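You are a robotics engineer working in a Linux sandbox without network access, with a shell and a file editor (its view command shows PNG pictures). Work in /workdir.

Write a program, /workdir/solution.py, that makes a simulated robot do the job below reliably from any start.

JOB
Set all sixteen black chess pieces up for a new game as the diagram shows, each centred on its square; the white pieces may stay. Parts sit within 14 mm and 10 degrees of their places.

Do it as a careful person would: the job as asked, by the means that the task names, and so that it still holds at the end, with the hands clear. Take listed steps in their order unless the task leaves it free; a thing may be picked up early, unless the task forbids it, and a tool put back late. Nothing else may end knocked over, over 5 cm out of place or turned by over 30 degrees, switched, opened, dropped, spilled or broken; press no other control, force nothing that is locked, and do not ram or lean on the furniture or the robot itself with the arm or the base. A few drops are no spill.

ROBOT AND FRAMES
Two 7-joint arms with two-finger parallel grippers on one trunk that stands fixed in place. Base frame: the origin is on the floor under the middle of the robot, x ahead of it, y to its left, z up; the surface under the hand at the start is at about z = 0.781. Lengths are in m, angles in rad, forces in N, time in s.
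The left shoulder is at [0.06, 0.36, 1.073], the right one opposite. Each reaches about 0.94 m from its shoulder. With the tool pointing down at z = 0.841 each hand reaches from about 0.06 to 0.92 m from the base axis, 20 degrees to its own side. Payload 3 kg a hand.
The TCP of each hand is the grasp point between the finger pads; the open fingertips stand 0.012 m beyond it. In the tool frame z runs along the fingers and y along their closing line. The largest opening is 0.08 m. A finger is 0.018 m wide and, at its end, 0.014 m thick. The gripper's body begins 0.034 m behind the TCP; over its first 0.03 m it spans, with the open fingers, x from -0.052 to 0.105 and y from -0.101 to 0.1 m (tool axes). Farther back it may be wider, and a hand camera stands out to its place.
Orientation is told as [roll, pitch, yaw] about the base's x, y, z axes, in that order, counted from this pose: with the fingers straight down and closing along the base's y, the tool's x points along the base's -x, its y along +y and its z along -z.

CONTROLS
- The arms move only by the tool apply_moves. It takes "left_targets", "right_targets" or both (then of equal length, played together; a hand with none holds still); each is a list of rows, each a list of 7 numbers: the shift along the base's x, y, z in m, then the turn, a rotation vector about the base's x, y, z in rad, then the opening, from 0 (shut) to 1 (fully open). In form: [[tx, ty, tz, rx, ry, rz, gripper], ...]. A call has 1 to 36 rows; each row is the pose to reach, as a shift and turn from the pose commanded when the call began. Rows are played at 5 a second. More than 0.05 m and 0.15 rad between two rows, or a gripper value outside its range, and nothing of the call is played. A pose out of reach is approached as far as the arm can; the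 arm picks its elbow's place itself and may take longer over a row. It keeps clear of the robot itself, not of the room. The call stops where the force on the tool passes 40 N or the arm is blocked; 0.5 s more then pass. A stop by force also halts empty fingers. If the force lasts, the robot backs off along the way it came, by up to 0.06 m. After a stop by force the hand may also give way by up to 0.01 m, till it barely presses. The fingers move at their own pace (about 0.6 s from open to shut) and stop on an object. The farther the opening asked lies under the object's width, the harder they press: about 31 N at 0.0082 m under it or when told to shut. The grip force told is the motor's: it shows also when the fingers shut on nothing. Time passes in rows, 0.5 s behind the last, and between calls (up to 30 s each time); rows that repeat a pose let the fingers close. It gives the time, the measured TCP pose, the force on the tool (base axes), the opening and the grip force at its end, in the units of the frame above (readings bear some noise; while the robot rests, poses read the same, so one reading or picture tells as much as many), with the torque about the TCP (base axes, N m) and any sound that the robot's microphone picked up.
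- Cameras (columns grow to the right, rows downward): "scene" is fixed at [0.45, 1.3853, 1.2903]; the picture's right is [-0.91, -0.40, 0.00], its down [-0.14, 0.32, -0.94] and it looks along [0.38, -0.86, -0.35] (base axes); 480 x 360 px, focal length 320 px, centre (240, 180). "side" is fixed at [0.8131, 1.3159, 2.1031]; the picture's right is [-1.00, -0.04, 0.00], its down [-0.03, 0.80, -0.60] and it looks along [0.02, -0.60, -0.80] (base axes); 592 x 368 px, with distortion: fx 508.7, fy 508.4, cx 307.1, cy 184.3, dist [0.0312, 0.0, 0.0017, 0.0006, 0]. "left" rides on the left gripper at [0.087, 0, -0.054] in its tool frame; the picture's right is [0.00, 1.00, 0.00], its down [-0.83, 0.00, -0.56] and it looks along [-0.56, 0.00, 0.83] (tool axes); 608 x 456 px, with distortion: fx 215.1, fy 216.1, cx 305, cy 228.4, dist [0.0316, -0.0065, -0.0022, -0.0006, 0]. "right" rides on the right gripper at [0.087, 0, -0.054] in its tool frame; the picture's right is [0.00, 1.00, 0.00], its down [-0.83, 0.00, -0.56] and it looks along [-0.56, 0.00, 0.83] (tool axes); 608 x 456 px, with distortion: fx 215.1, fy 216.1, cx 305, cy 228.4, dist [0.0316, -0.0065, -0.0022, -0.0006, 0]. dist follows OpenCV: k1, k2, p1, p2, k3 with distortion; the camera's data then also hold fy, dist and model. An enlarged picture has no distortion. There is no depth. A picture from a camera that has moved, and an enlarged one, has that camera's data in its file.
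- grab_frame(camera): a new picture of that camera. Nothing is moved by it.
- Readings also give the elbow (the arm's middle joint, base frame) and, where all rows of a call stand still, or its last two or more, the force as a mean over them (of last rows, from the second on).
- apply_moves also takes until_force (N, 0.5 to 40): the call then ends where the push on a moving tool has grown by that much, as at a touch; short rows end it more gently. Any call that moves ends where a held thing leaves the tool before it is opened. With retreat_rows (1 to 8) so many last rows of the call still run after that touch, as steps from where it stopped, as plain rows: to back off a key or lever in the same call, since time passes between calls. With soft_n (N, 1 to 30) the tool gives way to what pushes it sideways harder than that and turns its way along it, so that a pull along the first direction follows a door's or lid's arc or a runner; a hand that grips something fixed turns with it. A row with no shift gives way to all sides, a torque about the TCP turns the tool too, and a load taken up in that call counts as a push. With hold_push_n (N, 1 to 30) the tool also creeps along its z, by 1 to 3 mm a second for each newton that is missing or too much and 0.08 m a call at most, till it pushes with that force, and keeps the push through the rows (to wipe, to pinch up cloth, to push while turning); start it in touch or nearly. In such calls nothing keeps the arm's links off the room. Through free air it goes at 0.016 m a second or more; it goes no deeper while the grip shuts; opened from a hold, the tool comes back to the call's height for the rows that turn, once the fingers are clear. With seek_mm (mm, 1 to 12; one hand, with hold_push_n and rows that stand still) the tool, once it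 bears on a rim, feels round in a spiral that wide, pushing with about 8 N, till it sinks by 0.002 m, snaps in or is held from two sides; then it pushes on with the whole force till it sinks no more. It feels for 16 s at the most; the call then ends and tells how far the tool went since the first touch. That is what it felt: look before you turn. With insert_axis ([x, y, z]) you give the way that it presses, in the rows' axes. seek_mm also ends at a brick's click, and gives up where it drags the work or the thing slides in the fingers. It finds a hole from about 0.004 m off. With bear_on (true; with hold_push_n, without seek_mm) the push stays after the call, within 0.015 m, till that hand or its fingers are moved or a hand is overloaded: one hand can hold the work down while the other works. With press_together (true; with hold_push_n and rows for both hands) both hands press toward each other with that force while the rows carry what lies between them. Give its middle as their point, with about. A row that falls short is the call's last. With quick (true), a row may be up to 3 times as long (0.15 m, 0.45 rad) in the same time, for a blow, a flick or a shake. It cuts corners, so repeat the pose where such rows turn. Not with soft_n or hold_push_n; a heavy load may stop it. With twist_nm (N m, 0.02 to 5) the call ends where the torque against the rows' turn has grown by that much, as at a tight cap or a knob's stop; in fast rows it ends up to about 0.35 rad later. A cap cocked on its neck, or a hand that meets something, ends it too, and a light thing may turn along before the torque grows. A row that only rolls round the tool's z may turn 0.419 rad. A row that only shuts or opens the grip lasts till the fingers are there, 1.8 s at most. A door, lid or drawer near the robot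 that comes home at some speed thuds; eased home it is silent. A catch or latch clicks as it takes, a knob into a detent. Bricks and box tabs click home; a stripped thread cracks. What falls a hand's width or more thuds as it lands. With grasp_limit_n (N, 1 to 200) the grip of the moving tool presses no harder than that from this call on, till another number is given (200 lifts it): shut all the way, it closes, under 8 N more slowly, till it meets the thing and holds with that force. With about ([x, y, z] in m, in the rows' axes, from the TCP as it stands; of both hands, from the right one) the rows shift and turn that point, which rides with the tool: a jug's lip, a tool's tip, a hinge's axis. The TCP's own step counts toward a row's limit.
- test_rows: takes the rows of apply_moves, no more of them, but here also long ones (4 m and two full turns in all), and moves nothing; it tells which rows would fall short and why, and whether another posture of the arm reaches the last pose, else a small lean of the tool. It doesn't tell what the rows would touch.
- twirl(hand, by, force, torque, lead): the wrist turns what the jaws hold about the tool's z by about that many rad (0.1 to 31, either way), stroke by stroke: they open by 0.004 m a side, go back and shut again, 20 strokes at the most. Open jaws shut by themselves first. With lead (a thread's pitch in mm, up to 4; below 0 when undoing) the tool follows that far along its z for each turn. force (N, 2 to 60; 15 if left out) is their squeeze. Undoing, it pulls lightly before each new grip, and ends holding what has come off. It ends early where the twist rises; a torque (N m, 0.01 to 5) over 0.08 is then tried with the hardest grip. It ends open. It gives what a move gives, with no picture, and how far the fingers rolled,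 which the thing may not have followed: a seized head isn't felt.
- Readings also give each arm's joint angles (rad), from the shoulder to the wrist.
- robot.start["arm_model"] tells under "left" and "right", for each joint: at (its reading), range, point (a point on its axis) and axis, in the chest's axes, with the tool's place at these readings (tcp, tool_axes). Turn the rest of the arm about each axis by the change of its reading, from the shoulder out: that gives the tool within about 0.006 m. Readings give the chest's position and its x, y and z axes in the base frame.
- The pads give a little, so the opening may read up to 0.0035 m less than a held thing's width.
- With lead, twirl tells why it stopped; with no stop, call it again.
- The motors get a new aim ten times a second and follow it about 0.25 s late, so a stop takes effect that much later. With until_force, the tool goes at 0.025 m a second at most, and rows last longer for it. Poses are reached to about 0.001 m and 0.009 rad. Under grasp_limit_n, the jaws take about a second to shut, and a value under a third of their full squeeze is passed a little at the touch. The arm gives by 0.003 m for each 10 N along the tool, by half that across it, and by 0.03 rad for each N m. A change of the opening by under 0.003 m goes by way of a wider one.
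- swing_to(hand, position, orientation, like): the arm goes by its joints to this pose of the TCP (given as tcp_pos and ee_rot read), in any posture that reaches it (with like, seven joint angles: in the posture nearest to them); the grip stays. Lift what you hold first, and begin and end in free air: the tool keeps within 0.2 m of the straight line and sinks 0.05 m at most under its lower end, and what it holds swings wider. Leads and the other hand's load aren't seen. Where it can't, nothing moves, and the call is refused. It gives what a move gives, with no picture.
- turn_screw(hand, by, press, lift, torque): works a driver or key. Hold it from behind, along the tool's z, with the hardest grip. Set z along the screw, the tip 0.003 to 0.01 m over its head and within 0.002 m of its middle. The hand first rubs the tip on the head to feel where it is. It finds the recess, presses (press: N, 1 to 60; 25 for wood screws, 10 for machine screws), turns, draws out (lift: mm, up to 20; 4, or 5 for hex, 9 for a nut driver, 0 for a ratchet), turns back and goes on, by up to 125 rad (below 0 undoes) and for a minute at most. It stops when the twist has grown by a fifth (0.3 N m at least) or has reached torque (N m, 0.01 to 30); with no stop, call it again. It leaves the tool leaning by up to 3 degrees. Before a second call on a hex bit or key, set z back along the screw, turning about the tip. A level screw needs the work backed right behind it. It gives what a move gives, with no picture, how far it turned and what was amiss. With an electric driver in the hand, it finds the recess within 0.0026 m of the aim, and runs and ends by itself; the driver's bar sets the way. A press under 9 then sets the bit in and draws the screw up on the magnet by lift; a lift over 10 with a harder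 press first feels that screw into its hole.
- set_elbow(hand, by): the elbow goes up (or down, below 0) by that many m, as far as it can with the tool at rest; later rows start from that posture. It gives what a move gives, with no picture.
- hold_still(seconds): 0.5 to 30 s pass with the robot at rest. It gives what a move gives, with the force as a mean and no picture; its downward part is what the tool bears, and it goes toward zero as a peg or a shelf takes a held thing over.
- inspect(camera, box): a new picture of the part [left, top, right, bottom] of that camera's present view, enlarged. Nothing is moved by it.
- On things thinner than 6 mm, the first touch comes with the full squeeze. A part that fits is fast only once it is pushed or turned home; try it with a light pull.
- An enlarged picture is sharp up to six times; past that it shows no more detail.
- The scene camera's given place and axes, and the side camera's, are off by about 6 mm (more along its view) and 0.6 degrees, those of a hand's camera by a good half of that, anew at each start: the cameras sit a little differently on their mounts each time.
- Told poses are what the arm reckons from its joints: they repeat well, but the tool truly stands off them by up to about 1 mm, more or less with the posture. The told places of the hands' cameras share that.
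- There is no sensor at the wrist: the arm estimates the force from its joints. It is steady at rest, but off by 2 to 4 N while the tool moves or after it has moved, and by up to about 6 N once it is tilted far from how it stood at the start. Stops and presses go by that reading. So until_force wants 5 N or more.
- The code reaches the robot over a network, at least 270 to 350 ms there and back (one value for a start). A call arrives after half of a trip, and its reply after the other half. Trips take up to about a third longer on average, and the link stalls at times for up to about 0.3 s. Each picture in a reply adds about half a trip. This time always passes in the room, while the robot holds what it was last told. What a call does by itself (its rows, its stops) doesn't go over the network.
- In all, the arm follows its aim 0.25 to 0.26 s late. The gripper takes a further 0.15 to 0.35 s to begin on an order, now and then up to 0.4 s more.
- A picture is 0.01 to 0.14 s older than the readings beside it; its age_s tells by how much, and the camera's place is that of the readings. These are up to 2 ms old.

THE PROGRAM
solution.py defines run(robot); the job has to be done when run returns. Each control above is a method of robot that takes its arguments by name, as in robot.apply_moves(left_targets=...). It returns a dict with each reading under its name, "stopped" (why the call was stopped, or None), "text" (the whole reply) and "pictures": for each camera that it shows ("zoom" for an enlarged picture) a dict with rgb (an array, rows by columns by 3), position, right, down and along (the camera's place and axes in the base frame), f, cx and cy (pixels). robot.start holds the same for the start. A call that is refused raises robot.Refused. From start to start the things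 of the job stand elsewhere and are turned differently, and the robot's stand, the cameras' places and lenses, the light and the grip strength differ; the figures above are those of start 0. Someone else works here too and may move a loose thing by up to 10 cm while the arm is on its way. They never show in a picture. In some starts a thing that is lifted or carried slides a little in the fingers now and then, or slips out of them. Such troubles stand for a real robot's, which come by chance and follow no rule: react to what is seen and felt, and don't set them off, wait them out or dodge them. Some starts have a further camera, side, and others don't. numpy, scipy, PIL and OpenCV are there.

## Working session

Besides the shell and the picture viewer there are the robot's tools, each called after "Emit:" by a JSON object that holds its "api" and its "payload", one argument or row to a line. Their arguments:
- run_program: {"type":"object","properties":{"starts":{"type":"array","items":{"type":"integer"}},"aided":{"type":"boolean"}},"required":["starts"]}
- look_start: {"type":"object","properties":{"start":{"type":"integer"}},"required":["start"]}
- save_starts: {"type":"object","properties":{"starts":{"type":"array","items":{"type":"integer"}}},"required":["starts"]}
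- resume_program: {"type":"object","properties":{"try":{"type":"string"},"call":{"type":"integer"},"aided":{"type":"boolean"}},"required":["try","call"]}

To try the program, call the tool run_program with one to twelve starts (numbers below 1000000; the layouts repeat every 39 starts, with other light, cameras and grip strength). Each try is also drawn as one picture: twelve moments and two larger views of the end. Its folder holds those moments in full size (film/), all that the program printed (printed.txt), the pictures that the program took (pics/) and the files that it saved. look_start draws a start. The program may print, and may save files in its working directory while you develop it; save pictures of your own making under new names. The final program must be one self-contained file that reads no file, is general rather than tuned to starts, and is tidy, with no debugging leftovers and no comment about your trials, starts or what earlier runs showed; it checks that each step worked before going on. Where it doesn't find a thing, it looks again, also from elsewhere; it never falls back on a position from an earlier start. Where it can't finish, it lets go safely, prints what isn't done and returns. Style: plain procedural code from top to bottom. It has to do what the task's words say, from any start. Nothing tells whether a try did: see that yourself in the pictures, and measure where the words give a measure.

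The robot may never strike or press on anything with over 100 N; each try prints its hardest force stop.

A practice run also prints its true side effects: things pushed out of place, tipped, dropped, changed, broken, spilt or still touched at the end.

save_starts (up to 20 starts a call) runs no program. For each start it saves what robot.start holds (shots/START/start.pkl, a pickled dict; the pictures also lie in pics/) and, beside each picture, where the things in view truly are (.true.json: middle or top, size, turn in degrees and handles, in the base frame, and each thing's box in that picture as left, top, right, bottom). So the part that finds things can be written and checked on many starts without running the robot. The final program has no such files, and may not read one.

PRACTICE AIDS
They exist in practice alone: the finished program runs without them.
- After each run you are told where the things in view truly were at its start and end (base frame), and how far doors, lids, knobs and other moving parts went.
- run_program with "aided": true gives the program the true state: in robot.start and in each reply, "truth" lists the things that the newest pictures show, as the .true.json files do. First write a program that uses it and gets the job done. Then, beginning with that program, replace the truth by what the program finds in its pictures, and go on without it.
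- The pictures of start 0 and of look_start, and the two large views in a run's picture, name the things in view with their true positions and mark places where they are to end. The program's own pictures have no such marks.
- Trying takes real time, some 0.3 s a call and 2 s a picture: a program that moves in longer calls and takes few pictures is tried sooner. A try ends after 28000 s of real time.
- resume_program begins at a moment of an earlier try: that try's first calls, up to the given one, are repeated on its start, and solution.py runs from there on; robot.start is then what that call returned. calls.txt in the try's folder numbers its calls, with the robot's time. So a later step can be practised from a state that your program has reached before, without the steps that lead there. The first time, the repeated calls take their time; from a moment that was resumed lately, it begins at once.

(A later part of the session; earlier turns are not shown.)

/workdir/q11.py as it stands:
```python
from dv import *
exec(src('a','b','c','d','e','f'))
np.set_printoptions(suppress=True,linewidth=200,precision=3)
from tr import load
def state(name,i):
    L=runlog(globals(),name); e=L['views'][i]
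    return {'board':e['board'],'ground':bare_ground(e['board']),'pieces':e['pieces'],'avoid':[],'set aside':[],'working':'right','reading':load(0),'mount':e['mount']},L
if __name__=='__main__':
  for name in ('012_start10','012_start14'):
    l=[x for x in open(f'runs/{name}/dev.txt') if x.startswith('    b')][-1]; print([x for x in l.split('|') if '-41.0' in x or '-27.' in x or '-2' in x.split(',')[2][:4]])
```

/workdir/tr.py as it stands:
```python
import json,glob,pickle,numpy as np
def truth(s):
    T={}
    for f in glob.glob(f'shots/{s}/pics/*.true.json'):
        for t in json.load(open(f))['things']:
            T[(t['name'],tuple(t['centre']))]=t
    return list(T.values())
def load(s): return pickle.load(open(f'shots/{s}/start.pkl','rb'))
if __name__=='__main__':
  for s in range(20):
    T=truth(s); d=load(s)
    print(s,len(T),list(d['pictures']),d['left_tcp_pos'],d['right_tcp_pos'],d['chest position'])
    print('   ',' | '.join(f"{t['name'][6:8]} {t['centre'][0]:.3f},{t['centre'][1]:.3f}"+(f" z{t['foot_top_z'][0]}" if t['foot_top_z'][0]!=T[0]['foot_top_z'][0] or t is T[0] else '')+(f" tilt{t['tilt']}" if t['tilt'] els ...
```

```bash
cd /workdir; sed -n 88,165p src/f_plan.py; grep -nE "SURVEY|DROP|FAILED|STOP|False" runs/028_start137/dev.txt | cut -c1-220 | tail -40; cat runs/028_start137/printed.txt | tail
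```

```text
    """The piece as seen from a frame, such as the tool's."""
    return dict(piece, foot=(piece["foot"] - place) @ axes, axes=axes.T @ piece["axes"])


def from_frame(load, place, axes):
    return dict(load, foot=place + axes @ load["foot"], axes=axes @ load["axes"])


def frame_of(pose):
    return pose[:3], tool_axes(pose[3], pose[4])


def azimuth(vector):
    return np.arctan2(vector[1], vector[0])


def grip_span(load, reach=0.0):
    """From where to where along the closing line a piece in the tool's frame lies between the pads, or near them."""
    x, y, z = piece_points(load).T
    between = y[(np.abs(x) < 0.009 + reach) & (z < 0.012 + reach) & (z > -0.008 - 4 * reach)]
    return np.array([between.min(), between.max()] if len(between) else [0.0, 0.0])


def opening_for(piece, pose):
    slack = (0.020 if is_lying(piece) else 0.014) + 0.008 * (clue_for(piece) == "fallen")
    return 2 * np.abs(grip_span(in_frame(piece, *frame_of(pose)), 0.003)).max() + slack


def standing_grips(piece):
    """Groups of poses that take a standing piece by its head; those of a group hold it alike."""
    place = piece["foot"] + GRIP_HEIGHT[piece["kind"]][0] * piece["axes"][:, 2]
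    groups = [YAWS]
    if piece["kind"] == "knight" or not is_upright(piece):
        heading = azimuth(piece["axes"][:, 0 if piece["kind"] == "knight" else 2])
        groups = heading + np.pi * np.array([[-2, 0, 2], [-1, 1, 3]])
    return [(np.array([(*place, yaw, lean) for yaw in yaws]), False) for yaws in groups for lean in np.radians(LEANS)]


def lying_grips(job, piece):
    """Groups of poses that take a lying piece by its head, base or ends, and whether each is only a makeshift."""
    head, middle = GRIP_HEIGHT[piece["kind"]][1], SHAPES[piece["kind"]]["height"] / 2
    styles = [(head, 0.0, 0, LYING_LEANS), (0.004, 0.0075, 0, LEANS[:7]),
              (head, 0.0, 35, LEANS[:9]), (head, 0.0, -35, LEANS[:9]), (middle, -0.005, 90, LEANS[:9])]
    groups = []
    for along, lift, skew, leans in styles:
        place = piece["foot"] + along * piece["axes"][:, 2]
        yaws = azimuth(piece["axes"][:, 2]) + np.radians(skew) + WINDINGS
        for lean, flip in itertools.product(np.radians(leans), (0, 1)):
            poses = np.array([(*place, yaw + flip * np.pi, lean * (2 * flip - 1)) for yaw in yaws])
            poses[:, :3] += grip_span(in_frame(piece, *frame_of(poses[0]))).mean() * frame_of(poses[0])[1][:, 1]
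            opening = opening_for(piece, poses[0])
            points = np.vstack([outline(opening - shut, poses[0, 4]) for shut in (0.0, 0.02)])
            poses[:, 2] = max(place[2] + lift, needed_height(job["ground"], points, poses[:1])[0] + 0.0015)
            sideways, _, depth = (place - poses[0, :3]) @ frame_of(poses[0])[1]
            if abs(sideways) < 0.0075 and depth < 0.012 and opening < MAX_GAP + 0.008:
                groups.append((poses, skew != 0 or depth > 0.009))
    return groups


def ways_to_take(job, piece, terrain):
    """The groups of grips that either hand can reach, with their costs and the opening, the cheapest first."""
    ways = []
    for poses, makeshift in lying_grips(job, piece) if is_lying(piece) else standing_grips(piece):
        opening = min(opening_for(piece, poses[0]), MAX_GAP)
        for hand in HANDS:
            costs = pose_costs(hand, poses, outline(opening, poses[0, 4]), terrain) + setbacks(job, hand, poses)
            costs += 0.15 * np.abs(poses[:, 3] - hand_pose(job, hand)[3]) + 0.5 * (hand != job["working"])
            if np.isfinite(costs.min()):
                ways.append({"hand": hand, "poses": poses, "costs": costs + 5 * makeshift, "opening": opening,
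                             "makeshift": makeshift})
    return sorted(ways, key=lambda way: way["costs"].min())


def setbacks(job, hand, poses):
    """Extra cost of poses near those that have gone wrong, or in which a piece has been laid down before."""
    costs = np.zeros(len(poses))
    for other_hand, pose in job["avoid"]:
        costs += 3.0 * (other_hand == hand) * (np.abs(poses - pose) < (0.015, 0.015, 0.03, 0.4, 0.12)).all(1)
1:[34s #20] SURVEY None views 0.. board [ 0.8   -0.1    0.791  0.001] cpu 58 black 16 todo 16
5:    confirm v8 False shift [ 0.3 -0.3] purity 0.95 stray 302 bking [-237.3, 163.7, 7.4] tilt 97 az -178  TRUE black king d [-0.  -0.5  0.1] yaw 97.0 tilt 97
6:[67s #22]   FAILED
7:[96s #41] SURVEY None views 9.. board [ 0.8   -0.1    0.791  0.   ] cpu 53 black 16 todo 16
63:[347s #144]     STOP stopped in row 5 (right hand): the force on the tool changed by as much as was asked; the commanded pose now l
64:[347s #144]     travel False right stopped stopped in row 5 (right hand): the force on the tool changed by as much as was asked; the commanded pose now lies on the row's line, as far along as the tool got at [ 0.665 -
70:[368s #156]   DROP
72:[369s #157]   FAILED
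73:[445s #196] SURVEY None views 40.. board [ 0.8   -0.1    0.791 -0.001] cpu 44 black 16 todo 8
104:[593s #252]     STOP stopped in row 7 (right hand): the held thing left the tool; the commanded pose is now the measured one
105:[593s #252]     travel False right stopped stopped in row 7 (right hand): the held thing left the tool; the commanded pose is now the measured one at [ 0.821 -0.061  0.917  3.087 -0.348] goal [ 0.612 -0.02   0.871  2
107:[594s #253]   FAILED
108:[672s #293] SURVEY None views 67.. board [ 0.8   -0.1    0.791 -0.003] cpu 48 black 16 todo 3
121:[833s #351] SURVEY None views 87.. board [ 0.801 -0.101  0.791 -0.002] cpu 78 black 16 todo 1
124:[946s #389] SURVEY None views 103.. board [ 0.8   -0.101  0.791 -0.002] cpu 69 black 16 todo 1
127:[1052s #427] SURVEY None views 119.. board [ 0.8   -0.101  0.791 -0.002] cpu 69 black 16 todo 1
130:[1166s #465] SURVEY None views 135.. board [ 0.8   -0.1    0.791  0.001] cpu 73 black 16 todo 1
134:[1286s #504] SURVEY None views 151.. board [ 0.8   -0.101  0.791 -0.001] cpu 68 black 16 todo 1
137:[1403s #542] SURVEY None views 167.. board [ 0.8   -0.1    0.791 -0.002] cpu 60 black 16 todo 1
140:[1508s #580] SURVEY None views 183.. board [ 0.8   -0.101  0.791 -0.001] cpu 51 black 16 todo 1
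144:[1617s #619] SURVEY None views 199.. board [ 0.8   -0.1    0.791 -0.001] cpu 45 black 16 todo 1
147:[1717s #657] SURVEY None views 215.. board [ 0.8   -0.1    0.791 -0.001] cpu 43 black 16 todo 1
150:[1822s #695] SURVEY None views 231.. board [ 0.8   -0.1    0.791 -0.   ] cpu 49 black 16 todo 1
Not done: a black pawn is not set on its place.
surveys 14 moves 21 failed 3 sounds 0 stops 2 elbow 1.114 swings 2
```

```bash
cd /workdir; grep -nE "SURVEY|DROP|FAILED|STOP|False|MOVE" runs/028_start146/dev.txt | cut -c1-200 | tail -70; cat q31.py
```

```text
1:[36s #20] SURVEY None views 0.. board [ 0.8   -0.001  0.791  0.002] cpu 23 black 16 todo 16
4:[36s #20] MOVE brook [-188.7, -44.3, 0.0] tilt 0 square left -> [-189.0, -189.0] yaw -105>-105 lean 10>10 cost 1.2
9:[77s #29] MOVE bbishop [-156.5, -106.1, 0.0] tilt 0 square left -> [-189.0, -81.0] yaw -105>-105 lean 0>0 cost 0.2
14:[94s #38] MOVE bking [-188.6, 118.4, 0.0] tilt 0 square left -> [-189.0, -27.0] yaw -105>-105 lean 0>0 cost 0.8
19:[112s #47] MOVE bknight [-107.5, -145.2, 0.0] tilt 0 az 99 square right -> [-189.0, -135.0] yaw 99>90 lean -10>-10 cost 1.4
24:[138s #59] MOVE bpawn [-80.3, 29.9, 0.0] tilt 0 square right -> [-135.0, 27.0] yaw 90>90 lean 0>0 cost 2.4
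29:[156s #68] MOVE bpawn [-71.7, -210.0, 0.0] tilt 0 square right -> [-135.0, -189.0] yaw 135>135 lean 10>10 cost 2.6
34:[175s #77] MOVE bpawn [-103.0, 189.0, 0.0] tilt 0 square left -> [-135.0, 189.0] yaw 30>30 lean -10>-10 cost 2.9
39:[200s #88] MOVE bpawn [-89.3, 129.0, 0.0] tilt 0 square left -> [-135.0, 135.0] yaw -75>-75 lean -10>-10 cost 2.6
44:[220s #98] MOVE bpawn [-75.0, 76.8, 0.0] tilt 0 square left -> [-135.0, 81.0] yaw -135>-135 lean 0>0 cost 2.5
49:[238s #107] MOVE bpawn [-47.8, -134.0, 0.0] tilt 0 square right -> [-135.0, -81.0] yaw 15>0 lean 0>0 cost 3.1
50:    confirm v26 False shift [0. 0.] purity -0.97 stray 913 bpawn [-47.8, -134.0, 0.0] tilt 0  TRUE black pawn d [-40.9  54.1  -1. ] yaw 51.0 tilt 9
51:[251s #111]   FAILED
52:[284s #130] SURVEY None views 27.. board [ 0.8   -0.001  0.791  0.001] cpu 16 black 16 todo 6
55:[284s #130] MOVE brook [-24.7, 83.5, 0.0] tilt 0 square left -> [-189.0, 189.0] yaw -90>-135 lean 10>10 cost 3.5
58:[319s #139]   DROP
60:[320s #140]   FAILED
61:[402s #179] SURVEY None views 36.. board [ 0.8   -0.001  0.791  0.001] cpu 46 black 16 todo 7
64:[402s #179] MOVE brook [-435.3, 43.5, -26.4] tilt 95 az -153 stand left -> [-189.0, 189.0] yaw -153>-135 lean -42>40 cost 6.5
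66:[439s #182] MOVE brook [-439.8, 48.1, -26.4] tilt 95 az -140 stand left -> [-189.0, 189.0] yaw -140>-135 lean -42>40 cost 5.7
68:    pick False err [-0.9  0.2 -0.4] [0.  0.2] gap 27.4 exp 20.0 F [-0.4, -1.3, 0.6] q [ 0.28  0.7   0.83  2.32 -1.37  1.27 -0.25]
70:[453s #188]   FAILED
71:[543s #227] SURVEY None views 54.. board [ 0.8   -0.001  0.791  0.   ] cpu 53 black 16 todo 7
74:[543s #227] MOVE brook [-432.3, 38.9, -26.4] tilt 95 az -157 stand left -> [-189.0, 189.0] yaw -157>-135 lean -35>47 cost 7.1
76:[580s #230] MOVE brook [-438.7, 46.1, -26.4] tilt 95 az -140 stand left -> [-189.0, 189.0] yaw -140>-135 lean -35>47 cost 5.8
78:    pick False err [-0.3 -0.7  0.1] [-0.2 -0.1] gap 27.4 exp 20.0 F [0.8, -0.3, -0.3] q [ 0.21  0.67  0.84  2.36 -1.38  1.13 -0.3 ]
80:[594s #236]   FAILED
81:[674s #275] SURVEY None views 72.. board [ 0.8   -0.001  0.791  0.001] cpu 41 black 16 todo 7
84:[674s #275] MOVE brook [-432.9, 41.9, -26.4] tilt 95 az -158 stand left -> [-189.0, 189.0] yaw -158>-135 lean -42>40 cost 9.8
86:[712s #278] MOVE brook [-437.3, 46.0, -26.4] tilt 95 az -144 stand left -> [-189.0, 189.0] yaw -144>-135 lean -42>40 cost 8.8
88:    pick False err [-0.5  0.3 -0.6] [ 0.  -0.1] gap 27.5 exp 20.0 F [-0.5, -1.2, -0.8] q [-1.02 -0.76  2.25  2.47 -0.26  0.44 -0.95]
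90:[726s #284]   FAILED
92:[816s #324] SURVEY None views 90.. board [ 0.8   -0.001  0.791 -0.001] cpu 61 black 16 todo 7
95:[816s #324] MOVE bpawn [-97.8, 210.4, 0.0] tilt 0 square left -> [-135.0, 189.0] yaw -30>-30 lean 0>0 cost 2.6
100:[862s #333] MOVE bpawn [-4.6, -187.6, 1.7] tilt 8 az -169 square right -> [-135.0, -135.0] yaw -30>-45 lean 0>0 cost 3.6
105:[886s #343] MOVE bknight [-47.3, 188.3, 0.0] tilt 0 az -87 square left -> [-189.0, 135.0] yaw 93>-90 lean -20>-20 cost 4.3
110:[916s #355] MOVE bqueen [32.3, -53.6, 0.0] tilt 0 square right -> [-189.0, 27.0] yaw 30>120 lean 20>20 cost 5.3
115:[944s #366] MOVE bpawn [0.8, -4.5, 0.0] tilt 0 square right -> [-135.0, -27.0] yaw 180>0 lean -20>-20 cost 7.5
120:[970s #377] MOVE bbishop [58.3, 6.7, 0.0] tilt 0 square left -> [-189.0, 81.0] yaw -30>-135 lean 28>28 cost 9.2
125:[999s #389] MOVE brook [-432.4, 39.2, -26.4] tilt 95 az -156 stand left -> [-189.0, 189.0] yaw -156>-120 lean -35>47 cost 10.7
127:    pick False err [-0.6  0.2  0.3] [-0.2 -0.1] gap 27.4 exp 20.0 F [0.9, -0.8, -0.2] q [-1.19 -0.62  2.33  2.51 -0.48  0.35 -0.89]
129:[1024s #395]   FAILED
131:[1119s #435] SURVEY None views 119.. board [ 0.8   -0.001  0.791  0.   ] cpu 62 black 16 todo 1
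134:[1119s #435] MOVE brook [-429.2, 32.8, -26.4] tilt 95 az -168 stand left -> [-189.0, 189.0] yaw -168>-135 lean -48>47 cost 8.6
136:[1158s #438] MOVE brook [-433.5, 39.7, -26.4] tilt 95 az -150 lie left -> [-255.2, -81.0] yaw -150>-135 lean -25>-25 cost 12.2
137:    confirm v136 False shift [-0.3  0.5] purity 0.97 stray 165 brook [-433.8, 40.2, -26.4] tilt 95 az -148  TRUE black rook d [-4.5  4.7  0.3] yaw -11.0 tilt 95
138:[1172s #440]   FAILED
139:[1267s #479] SURVEY None views 137.. board [ 0.8   -0.001  0.791 -0.   ] cpu 74 black 16 todo 1
142:[1267s #479] MOVE brook [-430.0, 35.6, -26.4] tilt 95 az -162 stand left -> [-189.0, 189.0] yaw -162>-120 lean -42>40 cost 14.1
144:    pick False err [-0.2 -0.7  0.3] [0.2 0.4] gap 27.4 exp 20.0 F [0.0, -0.6, 1.6] q [-1.07 -0.7   2.25  2.52 -0.6   0.33 -0.81]
146:[1315s #486]   FAILED
148:[1408s #527] SURVEY None views 154.. board [ 0.8   -0.001  0.791 -0.   ] cpu 60 black 16 todo 1
151:[1408s #527] MOVE brook [-479.4, 22.9, -26.4] tilt 95 az 13 stand left -> [-189.0, 189.0] yaw 13>-120 lean -35>47 cost 6.6
153:[1440s #529] MOVE brook [-490.4, 32.8, -26.4] tilt 95 az 10 stand left -> [-189.0, 189.0] yaw 10>-120 lean -35>47 cost 6.6
158:[1506s #561] SURVEY None views 173.. board [ 0.8   -0.001  0.791  0.002] cpu 26 black 16 todo 0
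from q11 import *
def desc(job,m):
    if not m: return None
    d=np.degrees; b=job['board']; p=m['piece']
    return f"{p['colour']} {p['kind']} {(to_board(b,p['foot'])*1000).round()} tilt {d(tilt_of(p)):.0f} {m['goal']} {m['hand']} -> {(to_board(b,m['spot'])*1000).round()} yaw {d(m['take'][3]):.0f}>{d(m['put'][3]):.0f} lean {d(m['take'][4]):.0f}>{d(m['put'][4]):.0f} cost {m['cost']:.1f}"
if __name__=='__main__':
  job,L=state(sys.argv[1],int(sys.argv[2]))
  for k in range(int(sys.argv[3])):
    t=time.time(); m=next_move(job); print(desc(job,m),round(time.time()-t,1))
    if not m: break
    m['piece'].update(outcome(m)); job['set aside']+=[m['spot']]*bool(m.get('aside'))
```

```bash
cd /workdir; sed -n 98,124p runs/028_start137/dev.txt | cut -c1-420; cat q11.py; ls runs/028_start137 runs/028_start137/film
```

```text
    pick True err [-0.3 -0.4  0.4] [ 0. -0.] gap 17.8 exp 17.6 F [-1.2, -0.3, -0.4] q [-0.14  1.13  0.66  1.14 -0.7   0.73  0.04]
    letgo at [-188.4, 26.1, 69.6] [120.3  20.3] gap 17.5 F [-2.1, 0.9, 2.5] q [-0.61  1.05  1.15  1.87 -0.74  0.93 -1.28]
    confirm v65 True shift [0.  0.4] purity 0.92 stray 1 bqueen [-189.0, 27.4, 0.0] tilt 0  TRUE black queen d [-1.5 -0.6  0. ] yaw 108.0 tilt 0
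[581s #246] MOVE bbishop [31.0, 38.2, 0.0] tilt 0 square right -> [-189.0, 81.0] yaw 180>120 lean -20>-20 cost 4.7
    confirm v66 True shift [-0.8 -0.4] purity 0.90 stray 0 bbishop [30.2, 37.8, 0.0] tilt 0  TRUE black bishop d [-1.3 -0.4  0. ] yaw 10.0 tilt 0
    pick True err [ 0.9 -0.6  0.6] [-0.2  0.2] gap 13.5 exp 14.4 F [-0.9, -0.6, 0.5] q [-0.11  1.29  0.93  1.05 -1.25  0.96 -2.28]
[593s #252]     STOP stopped in row 7 (right hand): the held thing left the tool; the commanded pose is now the measured one
[593s #252]     travel False right stopped stopped in row 7 (right hand): the held thing left the tool; the commanded pose is now the measured one at [ 0.821 -0.061  0.917  3.087 -0.348] goal [ 0.612 -0.02   0.871  2.094 -0.349] gap 0.0 F [-1.7, -1.6, 0.6] q [-0.16  1.16  0.99  1.14 -1.21  1.05 -2.21] | []
    letgo at [20.1, 39.2, 126.1] [176.9 -19.9] gap 0.0 F [-1.7, -1.6, 0.6] q [-0.16  1.16  0.99  1.14 -1.21  1.05 -2.21]
[594s #253]   FAILED
[672s #293] SURVEY None views 67.. board [ 0.8   -0.1    0.791 -0.003] cpu 48 black 16 todo 3
    bking [-188.7, -25.6, 0.0] tilt 0 | bqueen [-187.7, 28.2, 0.0] tilt 0 | bbishop [29.0, 49.8, 0.0] tilt 0 | bknight [-189.4, -132.9, 0.0] tilt 0 az 93 | bbishop [-187.3, -80.0, 0.0] tilt 0 | brook [-188.5, 188.3, 0.0] tilt 0 | bknight [-188.1, 136.8, 0.0] tilt 0 az 88 | bpawn [-136.1, -133.7, 1.3] tilt 6 az -104 | bpawn [-136.1, 27.5, 0.0] tilt 0 | brook [-189.8, -189.7, 0.0] tilt 0 | bpawn [-135.8, 81.2, 0.0] til
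    q [array([-0.04, -0.04,  0.42,  2.39,  0.11,  0.98,  0.32]), array([-0.36,  0.25, -0.11,  1.95,  0.04,  0.95, -0.49])]
[672s #293] MOVE bbishop [29.0, 49.8, 0.0] tilt 0 square right -> [-189.0, 81.0] yaw 180>120 lean -20>-20 cost 5.1
    confirm v83 True shift [ 0.3 -0.7] purity 0.87 stray 0 bbishop [29.3, 49.1, 0.0] tilt 0  TRUE black bishop d [ 0.5 -0.5  0. ] yaw -2.0 tilt 0
    pick True err [ 0.3 -0.4 -2.2] [-0.1  0.4] gap 13.2 exp 14.4 F [-1.8, -0.3, -0.1] q [ 0.08  1.16  0.56  1.04 -0.86  0.83 -2.35]
    letgo at [-189.3, 80.5, 52.1] [119.7 -20. ] gap 13.2 F [-1.1, -0.7, 2.3] q [ 0.23  0.69  0.45  1.75 -0.8   0.96 -0.95]
    confirm v84 True shift [-0.4 -0.5] purity 0.90 stray 0 bbishop [-189.4, 80.5, 0.0] tilt 0  TRUE black bishop d [-1.1 -0.4  0. ] yaw -62.0 tilt 0
[725s #303] MOVE bpawn [-7.7, -22.1, 0.0] tilt 0 square right -> [-135.0, -27.0] yaw 0>0 lean 0>0 cost 5.8
    confirm v85 True shift [-1.   0.4] purity 0.90 stray 0 bpawn [-8.7, -21.7, 0.0] tilt 0  TRUE black pawn d [-1.7  0.8  0. ] yaw -159.0 tilt 0
    pick True err [-0.4  0.4  0.1] [-0.1  0.1] gap 13.9 exp 14.8 F [-0.2, 0.1, 0.9] q [ 0.19  1.03  0.2   1.11 -0.21  1.02  0.41]
    letgo at [-135.4, -27.2, 35.7] [-0.1 -0.1] gap 13.9 F [-0.6, -0.7, 0.8] q [ 0.14  0.65  0.24  1.82 -0.23  0.7   0.51]
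    confirm v86 True shift [-0.7  1.5] purity 0.92 stray 0 bpawn [-135.7, -25.5, 0.0] tilt 0  TRUE black pawn d [-1.7  1.4  0. ] yaw -159.0 tilt 0
[833s #351] SURVEY None views 87.. board [ 0.801 -0.101  0.791 -0.002] cpu 78 black 16 todo 1
    bking [-188.6, -25.7, 0.0] tilt 0 | bqueen [-187.7, 28.3, 0.0] tilt 0 | bbishop [-188.5, 81.5, 0.0] tilt 0 | bknight [-189.6, -133.4, 0.0] tilt 0 az 92 | bknight [-188.3, 136.7, 0.0] tilt 0 az 89 | bbishop [-187.4, -80.1, 0.0] tilt 0 | brook [-188.5, 188.7, 0.0] tilt 0 | bpawn [-136.5, 27.5, 0.0] tilt 0 | bpawn [-137.2, -133.4, 1.5] tilt 7 az -90 | bpawn [-134.5, -26.0, 0.0] tilt 0 | bpawn [-136.2, 81.5, 0.0] til
    q [array([-0.18, -0.05,  0.57,  2.39,  0.11,  0.99,  0.32]), array([-0.47,  0.25,  0.  ,  1.95,  0.  ,  0.94, -0.46])]
[946s #389] SURVEY None views 103.. board [ 0.8   -0.101  0.791 -0.002] cpu 69 black 16 todo 1
from dv import *
exec(src('a','b','c','d','e','f'))
np.set_printoptions(suppress=True,linewidth=200,precision=3)
from tr import load
def state(name,i):
    L=runlog(globals(),name); e=L['views'][i]
    return {'board':e['board'],'ground':bare_ground(e['board']),'pieces':e['pieces'],'avoid':[],'set aside':[],'working':'right','reading':load(0),'mount':e['mount']},L
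if __name__=='__main__':
  for name in ('012_start10','012_start14'):
    l=[x for x in open(f'runs/{name}/dev.txt') if x.startswith('    b')][-1]; print([x for x in l.split('|') if '-41.0' in x or '-27.' in x or '-2' in x.split(',')[2][:4]])
runs/028_start137:
calls.txt
dev.txt
film
film.png
log.pkl
pics
printed.txt
solution.py

runs/028_start137/film:
00_0s.png
01_67s.png
02_140s.png
03_200s.png
04_283s.png
05_402s.png
06_533s.png
07_744s.png
08_1084s.png
09_1339s.png
10_1648s.png
11_1856s.png
```

```bash
cd /workdir; cat src/c_shapes.py src/d_detect.py
```

```text
# Each turned shape is a stack of convex parts, listed as (height, radius) in mm.
PROFILES = {
    "pawn": [[(0, 12.5), (6, 12.5), (9, 10.5), (11.5, 6.8)], [(11.5, 6.8), (16, 4.3)], [(16, 4.3), (26, 2.6)],
             [(25.5, 4), (27, 7.4), (29.5, 3)], [(30, 3), (32.5, 5.7), (37, 7.2), (41.5, 5.5), (44, 1.5)]],
    "rook": [[(0, 14), (6, 14), (10, 12), (15, 9.5)], [(15, 8.4), (40, 6.5)], [(39, 6.5), (42, 8.7), (53, 10)]],
    "knight": [[(0, 14.5), (5, 14.5), (12, 11.5)]],
    "bishop": [[(0, 14), (6, 14), (10, 12), (15, 9.5), (18, 7)], [(18, 7), (25, 4.8), (34, 4)],
               [(33.5, 5), (35, 9.8), (37.5, 5.3)], [(37, 4.6), (44, 6.5), (49, 7.2), (54, 5.8), (60, 2.4)],
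               [(60, 2.4), (63, 3.4), (66, 1.5)]],
    "queen": [[(0, 16), (7, 16), (11, 13.5), (15, 10.7), (19, 8)], [(19, 8), (27, 5.3)], [(27, 5.3), (45, 4)],
              [(44, 5), (46, 10.6), (49, 6.3)], [(49, 6), (60, 5.6)], [(58, 5.4), (68, 8.8), (72, 2.5)],
              [(72, 2.3), (74, 2.6), (76, 1.5)]],
    "king": [[(0, 16.5), (8, 16.5), (12, 14), (17, 11.3), (21, 8.5)], [(21, 8.5), (30, 5.6)], [(30, 5.6), (50, 4.4)],
             [(49, 5), (51, 11.2), (54, 6.6)], [(54, 6.2), (63, 5.6)], [(62, 5.5), (72, 8.8), (75.5, 3.5)],
             [(75, 2), (81, 3.5), (86, 2)]],
}
# The knight's body faces +x; its convex parts are listed as (x, height, half thickness) in mm.
KNIGHT_BODY = [
    [(-9.5, 11, 6.5), (-3.5, 17, 11), (12.5, 15, 11.5), (12.5, 19, 11), (-12, 15.5, 8.5), (-13.5, 25, 6),
     (-12, 33, 5.5), (1, 35, 6), (-4, 29, 7.5)],
    [(-13.5, 30, 4.5), (6.5, 35, 7), (-12, 39, 5), (-7, 52, 5.2), (-4, 55, 6), (2.5, 58.5, 6), (4, 58, 5.5)],
    [(1, 38, 7.5), (5, 51.5, 6.3), (10, 46, 5.5), (16, 42, 3.5), (17.5, 37, 5), (14, 33, 5.5)],
]
KINDS = tuple(PROFILES)
# Where a piece is gripped, measured from its foot: when it stands and when it lies.
GRIP_HEIGHT = {"pawn": (0.035, 0.034), "rook": (0.049, 0.048), "knight": (0.050, 0.040),
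               "bishop": (0.054, 0.050), "queen": (0.069, 0.066), "king": (0.073, 0.070)}
BACK_RANK = ("rook", "knight", "bishop", "queen", "king", "bishop", "knight", "rook")
FULL_SET = BACK_RANK + ("pawn",) * 8


def rings(profile, count):
    angles = np.arange(count) * 2 * np.pi / count
    return np.array([(r * np.cos(a), r * np.sin(a), h) for h, r in profile for a in angles]) / 1000


def build_shape(kind):
    """Corner points of the convex parts, and a cloud of surface points, in the piece's own frame."""
    parts = [rings(profile, 14) for profile in PROFILES[kind]]
    cloud = []
    for profile in PROFILES[kind]:
        heights, radii = np.array(profile).T
        levels = np.union1d(heights, np.arange(heights[0], heights[-1], 3.0))
        cloud.append(rings(zip(levels, np.interp(levels, heights, radii)), 24))
    if kind == "knight":
        for body in KNIGHT_BODY:
            part = np.array([(x, s * t, h) for x, h, t in body for s in (1, -1)]) / 1000
            parts.append(part)
            cloud += [(share * part[:, None] + (1 - share) * part).reshape(-1, 3) for share in (0.1, 0.25, 0.4, 0.5)]
    points = np.vstack(parts)
    return {"points": points, "splits": np.cumsum([len(p) for p in parts])[:-1], "cloud": np.vstack(cloud),
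            "height": points[:, 2].max(), "radius": PROFILES[kind][0][0][1] / 1000}


SHAPES = {kind: build_shape(kind) for kind in KINDS}


def surface_z(board, place):
    """Height of what lies under a point: the board, the plate or the table."""
    reach = np.abs(to_board(board, place)[..., :2]).max(-1)
    return board[2] - np.where(reach < BOARD_HALF, 0.0, np.where(reach < PLATE_HALF, BOARD_STEP, TABLE_DROP))


def on_label(x, y):
    """Whether board-frame places are on the strip of tape at the plate's front edge."""
    return (np.abs(x + 0.272) < 0.016) & (np.abs(y) < 0.06)


def piece_axes(heading, tilt, spin):
    """Axes of a piece that is spun about its own axis, then tipped toward a heading."""
    ch, sh, ct, st, cs, ss = (f(a) for a in (heading, tilt, spin) for f in (np.cos, np.sin))
    return (np.array([[ch, -sh, 0], [sh, ch, 0], [0, 0, 1]]) @ np.array([[ct, 0, st], [0, 1, 0], [-st, 0, ct]])
            @ np.array([[cs, -ss, 0], [ss, cs, 0], [0, 0, 1]]))


def make_piece(kind, colour, foot, heading=0.0, tilt=0.0, spin=0.0):
    return {"kind": kind, "colour": colour, "foot": np.array(foot, float), "axes": piece_axes(heading, tilt, spin)}


def piece_points(piece, which="cloud"):
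    return piece["foot"] + SHAPES[piece["kind"]][which] @ piece["axes"].T


def piece_middle(piece):
    return piece["foot"] + piece["axes"][:, 2] * SHAPES[piece["kind"]]["height"] / 2


def tilt_of(piece):
    return np.arccos(np.clip(piece["axes"][2, 2], -1, 1))


def is_lying(piece):
    return tilt_of(piece) > 0.7


def is_upright(piece):
    return tilt_of(piece) < 0.25


def silhouette(view, piece):
    """The window of the picture that a piece covers and its mask there; None if it is out of view."""
    pixels, depth = project(view, piece_points(piece, "points"))
    height, width = view["free"].shape
    left, top = np.maximum(pixels.min(0).astype(int) - 1, 0)
    right, bottom = np.minimum(pixels.max(0).astype(int) + 3, (width, height))
    if right <= left or bottom <= top or depth.min() < 0.02:
        return None
    mask = np.zeros((bottom - top, right - left), np.uint8)
    corners = np.round((pixels - (left, top)) * 16).astype(np.int32)
    edges = (0, *SHAPES[piece["kind"]]["splits"], len(corners))
    for first, last in zip(edges, edges[1:]):
        cv2.fillConvexPoly(mask, cv2.convexHull(corners[first:last]), 1, cv2.LINE_8, 4)
    return (slice(top, bottom), slice(left, right)), mask


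def cover(view, pieces):
    """Mask of the pixels that any of the pieces covers."""
    covered = np.zeros(view["free"].shape, np.uint8)
    for piece in pieces:
        shown = silhouette(view, piece)
        if shown:
            covered[shown[0]] |= shown[1]
    return covered


def ground_points(view, board, drop):
    """Board-frame x and y, and the depth, of what each pixel shows on a level plane below the board's top."""
    place, axes = view["camera"]
    height, width = view["free"].shape
    v, u = np.mgrid[:height, :width].astype(np.float32)
    rays = np.stack([(u - view["cx"]) / view["fx"], (v - view["cy"]) / view["fy"], np.ones_like(u)], -1)
    rays = rays @ (axes @ turn(UP, board[3]))
    eye = to_board(board, place)
    length = (eye[2] + drop) / np.maximum(-rays[..., 2], 1e-3)
    return eye[0] + length * rays[..., 0], eye[1] + length * rays[..., 1], length


def against_backdrop(levels, mask):
    """Log colours relative to a smooth backdrop, fitted to the lighter of the masked pixels."""
    height, width = mask.shape
    v, u = np.mgrid[-1:1:height * 1j, -1:1:width * 1j].astype(np.float32)
    terms = np.stack([u ** i * v ** j for i in range(4) for j in range(4 - i)], -1)
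    rows, values = terms[::4, ::4][mask[::4, ::4]], levels[::4, ::4][mask[::4, ::4]]
    keep = values.mean(1) > np.percentile(values.mean(1), 70) - 0.5
    for limit in (0.25, 0.15, 0.08, 0.06):
        weights = np.linalg.lstsq(rows[keep], values[keep], rcond=1e-4)[0]
        keep = (values - rows @ weights).mean(1) > -limit
    return levels - terms @ weights


def table_evidence(view, board, off_plate):
    """How much each pixel of the table before the plate and to its right speaks for a fallen black piece."""
    x, y, _ = ground_points(view, board, TABLE_DROP)
    distance = np.maximum(-x, -y) - PLATE_HALF
    table = (view["free"] & off_plate & (distance > 0.006)
             & (x > FREE_TABLE[0]) & (x < FREE_TABLE[1]) & (y > FREE_TABLE[2]) & (y < FREE_TABLE[3]))
    level = cv2.GaussianBlur(log_brightness(view), (0, 0), 1.5)
    bare = table
    for _ in range(3):
        share, total = (cv2.blur(image.astype(np.float32), (81, 81)) for image in (bare, bare * level))
        darkness = total / (share + 1e-4) - level
        bare = table & (darkness < 0.1)
    for step, side in itertools.product(range(2, 15), (x < y, x >= y)):
        strip = table & side & (distance // 0.003 == step)
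        darkness[strip] -= np.median(darkness[strip]) if strip.any() else 0
    return np.where(table, np.clip((darkness - 0.15) / 0.1, -1, 1), 0).astype(np.float32)


def add_evidence(view, board):
    """Per clue, how much each pixel speaks for a piece (+1) or for bare ground (-1); 0 where it can't tell."""
    top = np.maximum(*np.abs(ground_points(view, board, 0.0)[:2]))
    x, y, depth = ground_points(view, board, BOARD_STEP)
    view["pixel areas"] = (1000 * depth / view["fx"]) ** 2
    low = np.maximum(np.abs(x), np.abs(y))
    plywood = view["free"] & (low < PLATE_HALF - 0.003)
    view["fallen"] = table_evidence(view, board, low > PLATE_HALF + 0.003)
    view["black"], view["white"] = np.zeros((2, *plywood.shape), np.float32)
    if plywood.sum() < 4000:
        return
    colours = against_backdrop(np.log(cv2.GaussianBlur(view["rgb"].astype(np.float32), (0, 0), 0.8) + 2), plywood)
    light = colours.mean(2)
    yellow = cv2.GaussianBlur((colours[..., 0] + 3 * colours[..., 1]) / 4 - colours[..., 2], (0, 0), 1.0)
    felt = np.maximum(cv2.GaussianBlur(colours[..., 1] - colours[..., 0], (0, 0), 1.0) - 0.035, 0)
    black = cv2.dilate(np.clip((-light - 5 * yellow + 8 * felt - 1.35) / 0.4, -1, 1), np.ones((3, 3)))
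    white = np.clip((yellow - 0.08 * light - 0.095) / 0.05, -1, 1)
    rim = (top > BOARD_HALF - 0.002) & (low < BOARD_HALF + 0.003)
    near_black = cv2.dilate((black > 0).astype(np.uint8), np.ones((5, 5))) > 0
    view["black"] = np.where(plywood & ~(rim & (black > 0)) & (white < 0.5), black, 0).astype(np.float32)
    view["white"] = np.where(plywood & ~rim & ~on_label(x, y) & ~near_black, white, 0).astype(np.float32)


def clue_for(piece):
    """The kind of evidence that shows a piece: its colour against the plywood, or its darkness against the table."""
    return "fallen" if piece_points(piece, "points")[:, 2].min() < PLATE_Z - 0.02 else piece["colour"]


def unexplained(views, pieces, clue):
    """The evidence of one kind that the given pieces don't account for."""
    return [view[clue] * (1 - cover(view, pieces)) for view in views]


def pixel_area(view, place):
    """Square millimetres that one pixel spans at a place."""
    return (1000 * (place - view["camera"][0]) @ view["camera"][1][2] / view["fx"]) ** 2


def support(views, maps, piece, absolute=False):
    """The evidence under a piece's silhouettes, in square millimetres."""
    total = 0.0
    for view, evidence in zip(views, maps):
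        shown = silhouette(view, piece)
        if shown:
            patch = evidence[shown[0]]
            weight = view.get("weight") or pixel_area(view, piece["foot"])
            total += weight * float(np.vdot(np.abs(patch) if absolute else patch, shown[1]))
    return total


def purity(views, maps, piece):
    return support(views, maps, piece) / (support(views, maps, piece, True) + 20)


def nudged(piece, way, amount):
    """The piece shifted along a base axis (0-2), turned about one (3-5) or spun about its own (6)."""
    if way < 3:
        return dict(piece, foot=piece["foot"] + amount * np.eye(3)[way])
    height = SHAPES[piece["kind"]]["height"]
    pivot = piece["foot"] + 0.35 * height * piece["axes"][:, 2]
    if way == 6:
        spin = turn(piece["axes"][:, 2], amount / 0.012)
    else:
        spin = turn(np.eye(3)[way - 3], amount / (0.45 * height))
    return dict(piece, foot=pivot + spin @ (piece["foot"] - pivot), axes=spin @ piece["axes"])


def refine(views, maps, piece, ways, steps=(0.003, 0.0015, 0.0007, 0.0003)):
    """Climb to the pose with the most support; gives the piece and its support."""
    views = [dict(view, weight=pixel_area(view, piece["foot"])) for view in views]
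    ways = [way for way in ways if way != 6 or piece["kind"] == "knight"]
    best = support(views, maps, piece)
    for step in steps:
        for _ in range(6):
            before = best
            for way in ways:
                for sign in (1, -1):
                    trial = nudged(piece, way, sign * step)
                    gain = support(views, maps, trial)
                    if gain > best:
                        piece, best = trial, gain
                        break
            if best == before:
                break
    return piece, best


def best_fit(fits):
    return max(fits, key=lambda fit: fit[1])


def standing_fits(views, maps, board, seed, colour):
    """For each kind, the upright pose near a place that best explains the evidence, with its support."""
    fits = {kind: [] for kind in KINDS}
    for level in np.unique(surface_z(board, seed + 0.01 * np.array([[1, 1, 0], [1, -1, 0], [-1, 1, 0], [-1, -1, 0]]))):
        foot = (*seed[:2], level)
        for kind in KINDS:
            spins = np.arange(8) * np.pi / 4 if kind == "knight" else [0.0]
            trials = [make_piece(kind, colour, foot, spin=spin) for spin in spins]
            trials.sort(key=lambda trial: -support(views, maps, trial))
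            fits[kind] += [refine(views, maps, trial, (0, 1, 6), (0.003, 0.0015)) for trial in trials[:3]]
            foot = fits["pawn"][-1][0]["foot"]
    return {kind: best_fit(fits[kind]) for kind in KINDS}


def refine_leaning(views, maps, board, piece, steps):
    """The best pose for a piece that is free to lean, with the rim of its base kept on the ground."""
    for step in steps:
        piece = refine(views, maps, piece, (0, 1, 3, 4, 6), (step,))[0]
        points = piece_points(piece, "points")
        piece = dict(piece, foot=piece["foot"] + (surface_z(board, points) - points[:, 2]).max() * UP)
    return piece, support(views, maps, piece)


def settled(board, piece):
    """A lying piece, tipped and lowered to where it comes to rest on what is under it."""
    hinge = np.cross(UP, piece["axes"][:, 2])
    weight = piece["foot"] + 0.3 * SHAPES[piece["kind"]]["height"] * piece["axes"][:, 2]
    tips = Rotation.from_rotvec(np.radians(np.arange(-15, 15.1))[:, None] * hinge).as_matrix()
    points = weight + (piece_points(piece) - weight) @ tips.transpose(0, 2, 1)
    lifts = (surface_z(board, points) - points[..., 2]).max(1)
    best = np.argmin(lifts)
    return dict(piece, foot=weight + tips[best] @ (piece["foot"] - weight) + lifts[best] * UP,
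                axes=tips[best] @ piece["axes"])


def lying_piece(board, kind, colour, place, along, heading, spin):
    """A piece on its side, with the point `along` its axis above the given place."""
    piece = make_piece(kind, colour, (0, 0, 0), heading, np.radians(97), spin)
    piece["foot"] = place - along * piece["axes"][:, 2]
    piece["foot"][2] += surface_z(board, place) - piece_points(piece, "points")[:, 2].min()
    return piece


def refine_lying(views, maps, board, piece, steps):
    for step in steps:
        piece = settled(board, refine(views, maps, piece, (0, 1, 5, 6), (step,))[0])
    return piece, support(views, maps, piece)


def free_fits(views, maps, board, seed, colour):
    """For each kind, the best pose near a place, be it upright or lying, with its support."""
    fits = standing_fits(views, maps, board, seed, colour)
    standing = max(gain for _, gain in fits.values())
    for kind in KINDS:
        spins = np.radians([0, 90, 180, 270]) if kind == "knight" else [0.0]
        spots = (0.006, 0.45 * SHAPES[kind]["height"], 0.8 * SHAPES[kind]["height"])
        trials = [lying_piece(board, kind, colour, seed, along, heading, spin)
                  for along in spots for heading in np.arange(12) * np.pi / 6 for spin in spins]
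        gains = np.array([support(views, maps, trial) for trial in trials])
        for index in np.argsort(-gains)[:3]:
            if gains[index] > 0.45 * standing:
                fit = refine_lying(views, maps, board, trials[index], (0.005, 0.0025, 0.0012))
                fits[kind] = best_fit([fits[kind], fit])
    return fits


def seed_places(views, maps, board, clue):
    """Places where the views agree that something of a piece is just above the ground, best first."""
    xs, ys = np.arange(*SEARCH_AREAS[clue][:2], 0.002), np.arange(*SEARCH_AREAS[clue][2:], 0.002)
    grid = to_base(board, np.stack([*np.meshgrid(xs, ys, indexing="ij"), np.zeros((len(xs), len(ys)))], -1))
    grid[..., 2] = surface_z(board, grid)
    votes = np.array([sample(evidence, project(view, grid + 0.007 * UP)[0]) for view, evidence in zip(views, maps)])
    score = cv2.GaussianBlur(votes.sum(0) / (np.abs(votes).sum(0) + 0.7), (0, 0), 2.5)
    peaks = (score == cv2.dilate(score, np.ones((9, 9)))) & (score > 0.15)
    return grid[peaks][np.argsort(-score[peaks])]


def axis_points(piece):
    return piece["foot"] + np.linspace(0.005, SHAPES[piece["kind"]]["height"], 8)[:, None] * piece["axes"][:, 2]


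def overlaps(piece, other):
    return np.linalg.norm(axis_points(piece)[:, None] - axis_points(other), axis=2).min() < 0.015


def find_pieces(views, board, clue, known, fits_at=free_fits):
    """The pieces that one kind of evidence shows besides the known ones, each with its fits by kind."""
    colour = "white" if clue == "white" else "black"
    found, tried = [], []
    for _ in range(2):
        maps = unexplained(views, known + [piece for piece, _ in found], clue)
        for seed in seed_places(views, maps, board, clue):
            if any(np.linalg.norm(seed - other) < 0.005 for other in tried):
                continue
            tried.append(seed)
            probe = make_piece("pawn", colour, seed)
            if support(views, maps, probe, True) < 400 or purity(views, maps, probe) < -0.35:
                continue
            fits = fits_at(views, maps, board, seed, colour)
            piece, gain = max(fits.values(), key=lambda fit: fit[1] * abs(purity(views, maps, fit[0])))
            if gain > 450 and purity(views, maps, piece) > 0.35 and not any(
                    overlaps(piece, other) for other in known + [other for other, _ in found]):
                found.append((piece, fits))
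                maps = [evidence * (1 - cover(view, [piece])) for view, evidence in zip(views, maps)]
    return found


def stood_up(board, piece):
    foot = (*piece["foot"][:2], surface_z(board, piece["foot"]))
    return make_piece(piece["kind"], piece["colour"], foot, spin=np.arctan2(piece["axes"][1, 0], piece["axes"][0, 0]))


def end_for_end(piece):
    middle, half_turn = piece_middle(piece), turn(UP, np.pi)
    return dict(piece, foot=middle + half_turn @ (piece["foot"] - middle), axes=half_turn @ piece["axes"])


def polished(views, maps, board, piece):
    """The best pose near a piece's; one that stands is only taken to lean where that fits clearly better."""
    spins = np.radians([0, 90, 180, 270]) if piece["kind"] == "knight" else [0.0]
    facings = [dict(piece, axes=piece["axes"] @ turn(UP, spin)) for spin in spins]
    if is_lying(piece):
        starts = [settled(board, start) for facing in facings for start in (facing, end_for_end(facing))]
        rough = best_fit(refine_lying(views, maps, board, start, (0.005, 0.0025)) for start in starts)[0]
        return refine_lying(views, maps, board, rough, (0.0025, 0.0015, 0.0007))
    upright = [refine(views, maps, stood_up(board, facing), (0, 1, 6)) for facing in facings]
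    straight = best_fit(upright)
    leaning = best_fit(refine_leaning(views, maps, board, start, (0.002, 0.0012, 0.0007)) for start, _ in upright)
    return leaning if leaning[1] > 1.04 * straight[1] and 0.1 < tilt_of(leaning[0]) < 0.6 else straight


def name_pieces(views, board, clue, known, found, slots):
    """The found pieces and their fits, given the kinds that are to be had in the way that suits the views best."""
    pieces = [piece for piece, _ in found]
    fits = []
    for index, (_, rough) in enumerate(found):
        maps = unexplained(views, known + pieces[:index] + pieces[index + 1:], clue)
        top = max(rough[kind][1] for kind in slots)
        fits.append({kind: polished(views, maps, board, piece) if gain > 0.6 * top and kind in slots
                     else (piece, support(views, maps, piece)) for kind, (piece, gain) in rough.items()})
    gains = np.array([[fit[kind][1] for kind in slots] for fit in fits]).reshape(len(fits), len(slots))
    return [(fits[i][slots[j]][0], fits[i]) for i, j in zip(*linear_sum_assignment(gains, maximize=True))]


def outline_scores(view, neighbours, poses, zoom=3, play=6):
    """How well the outline of each pose lies on the picture's edges, when it may shift by a few fine pixels."""
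    known = cv2.erode((unexplained([view], neighbours, "black")[0] != 0).astype(np.uint8), np.ones((3, 3)))
    brightness = np.exp(log_brightness(view))
    edges = cv2.Laplacian(cv2.GaussianBlur(brightness / np.median(brightness), (0, 0), 1.0), cv2.CV_32F) * known
    edges = cv2.resize(edges, None, fx=zoom, fy=zoom)
    fine = dict(view, free=edges, fx=view["fx"] * zoom, fy=view["fy"] * zoom,
                cx=(view["cx"] + 0.5) * zoom - 0.5, cy=(view["cy"] + 0.5) * zoom - 0.5)
    edges = np.pad(edges, play)
    scores = np.zeros(len(poses))
    for index, shown in enumerate(silhouette(fine, pose) for pose in poses):
        if shown:
            patch = edges[tuple(slice(side.start, side.stop + 2 * play) for side in shown[0])]
            scores[index] = cv2.matchTemplate(patch, shown[1].astype(np.float32), cv2.TM_CCORR).max()
    return scores


def with_facing(views, neighbours, knight):
    """A knight with its facing refined on the edges in the pictures."""
    spins = np.radians(np.linspace(-12, 12, 13))
    for _ in range(2):
        poses = [dict(knight, axes=knight["axes"] @ turn(UP, spin)) for spin in spins]
        curve = np.polyfit(spins, sum(outline_scores(view, neighbours, poses) for view in views), 2)
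        fine = np.linspace(spins[0], spins[-1], 97)
        knight = dict(knight, axes=knight["axes"] @ turn(UP, fine[np.argmax(np.polyval(curve, fine))]))
    return knight


def completed(views, board, found, fits_at):
    """The found black pieces and those that they leave unexplained; naming them can uncover a hidden one."""
    for _ in range(3):
        more = find_pieces(views, board, "black", [piece for piece, _ in found], fits_at)
        if not more:
            break
        found = name_pieces(views, board, "black", [], found + more, FULL_SET)
    return found


def explained(views, found):
    pieces = [piece for piece, _ in found]
    return sum(np.vdot(view["black"] * view["pixel areas"], cover(view, pieces)) for view in views)


def stands_plainly(views, found, piece):
    """Whether one of the found pieces is upright and covers hardly any bare ground."""
    maps = unexplained(views, [other for other, _ in found if other is not piece], "black")
    return is_upright(piece) and purity(views, maps, piece) > 0.7


def sought_afresh(views, board, found, place):
    """Two other readings of the pieces about a place: all upright, or the plainly upright ones and then the rest."""

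    def is_far(piece):
        return np.linalg.norm(piece_middle(piece) - place) > 0.07

    upright = completed(views, board, [(piece, fits) for piece, fits in found if is_far(piece)], standing_fits)
    plain = [(piece, fits) for piece, fits in upright if is_far(piece) or stands_plainly(views, upright, piece)]
    return upright, completed(views, board, plain, free_fits)


def find_black_pieces(views, board):
    """The black pieces on the plate; about each that doesn't plainly stand, other readings of the views are tried."""
    found = completed(views, board, [], free_fits)
    for place in [piece_middle(piece) for piece, _ in found if not stands_plainly(views, found, piece)]:
        found = max(found, *sought_afresh(views, board, found, place), key=lambda option: explained(views, option))
    pieces = [piece for piece, _ in found]
    for piece in pieces:
        if piece["kind"] == "knight" and not is_lying(piece):
            piece.update(with_facing(views, [other for other in pieces if other is not piece], piece))
    return pieces


def find_fallen_pieces(views, board, known):
    """The black pieces on the table, of the kinds that the known ones lack."""
    lacking = list((Counter(FULL_SET) - Counter(piece["kind"] for piece in known)).elements())
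    found = find_pieces(views, board, "fallen", known) if lacking else []
    return [piece for piece, _ in name_pieces(views, board, "fallen", known, found, lacking)]


def stray_area(view, pieces):
    """Size in square millimetres of the largest black patch that none of the pieces accounts for."""
    stray = (view["black"] > 0.9) & (cv2.dilate(cover(view, pieces), np.ones((15, 15))) == 0)
    stray = cv2.morphologyEx(stray.astype(np.uint8), cv2.MORPH_OPEN, np.ones((5, 5)))
    count, labels = cv2.connectedComponents(stray)
    return max(np.bincount(labels.ravel(), view["pixel areas"].ravel())[1:count], default=0.0)
```

```bash
cd /workdir; cat > r5.py <<'E'
from q31 import *
job,L=state('028_start137',110)
print(len(job['pieces']))
for i in (88,104,120,136,152):
    pass
import re
for l in open('runs/028_start137/dev.txt'):
    if l.startswith('    b'):
        print([x for x in l.split('|') if re.search(r'tilt (9|8|10)\d',x) and 'tilt 8 ' not in x and 'tilt 9 ' not in x])
E
python r5.py; python - <<'E'
import pickle
L=pickle.load(open('/workdir/runs/028_start137/log.pkl','rb'))
print([ (i,len(v['pieces'])) for i,v in enumerate(L['views']) if len(v['pieces'])][-8:])
T=L['truth']; T=T['things'] if isinstance(T,dict) else T
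for t in T:
    if t['centre'][2]<0.79 or 'black' not in t['name'] and 'white' not in t['name']: print(t)
E
```

```text
0
[' bking [-237.6, 164.0, 7.4] tilt 97 az -178 ', ' bpawn [-38.7, -238.2, 3.5] tilt 100 az -94 ']
[' bking [-237.6, 163.5, 7.4] tilt 97 az -178 ', ' bpawn [-39.2, -238.2, 3.5] tilt 100 az -93 ']
[' bpawn [22.9, -317.3, -27.5] tilt 100 az 166 ']
[' bpawn [23.6, -317.3, -27.5] tilt 100 az 166 ']
[' bpawn [22.9, -317.3, -27.5] tilt 100 az 166 ']
[' bpawn [23.5, -317.2, -27.5] tilt 100 az 166 ']
[' bpawn [22.7, -317.3, -27.5] tilt 100 az 166 ']
[' bpawn [23.4, -317.3, -27.5] tilt 100 az 164 ']
[' bpawn [22.9, -317.3, -27.5] tilt 100 az 166 ']
[' bpawn [23.4, -317.3, -27.5] tilt 100 az 166 ']
[' bpawn [21.6, -316.0, -27.5] tilt 100 az 166 ']
[' bpawn [22.7, -317.3, -27.5] tilt 100 az 166 ']
[' bpawn [22.7, -317.3, -27.5] tilt 100 az 166 ']
[' bpawn [22.7, -316.6, -27.5] tilt 100 az 164 ']
[(63, 25), (64, 25), (65, 25), (66, 25), (83, 25), (84, 25), (85, 25), (86, 25)]
{'name': 'black pawn', 'centre': [0.803, -0.411, 0.76], 'size': [0.025, 0.025, 0.044], 'yaw': 71.0, 'tilt': 99, 'foot_top_z': [0.741, 0.778]}
```

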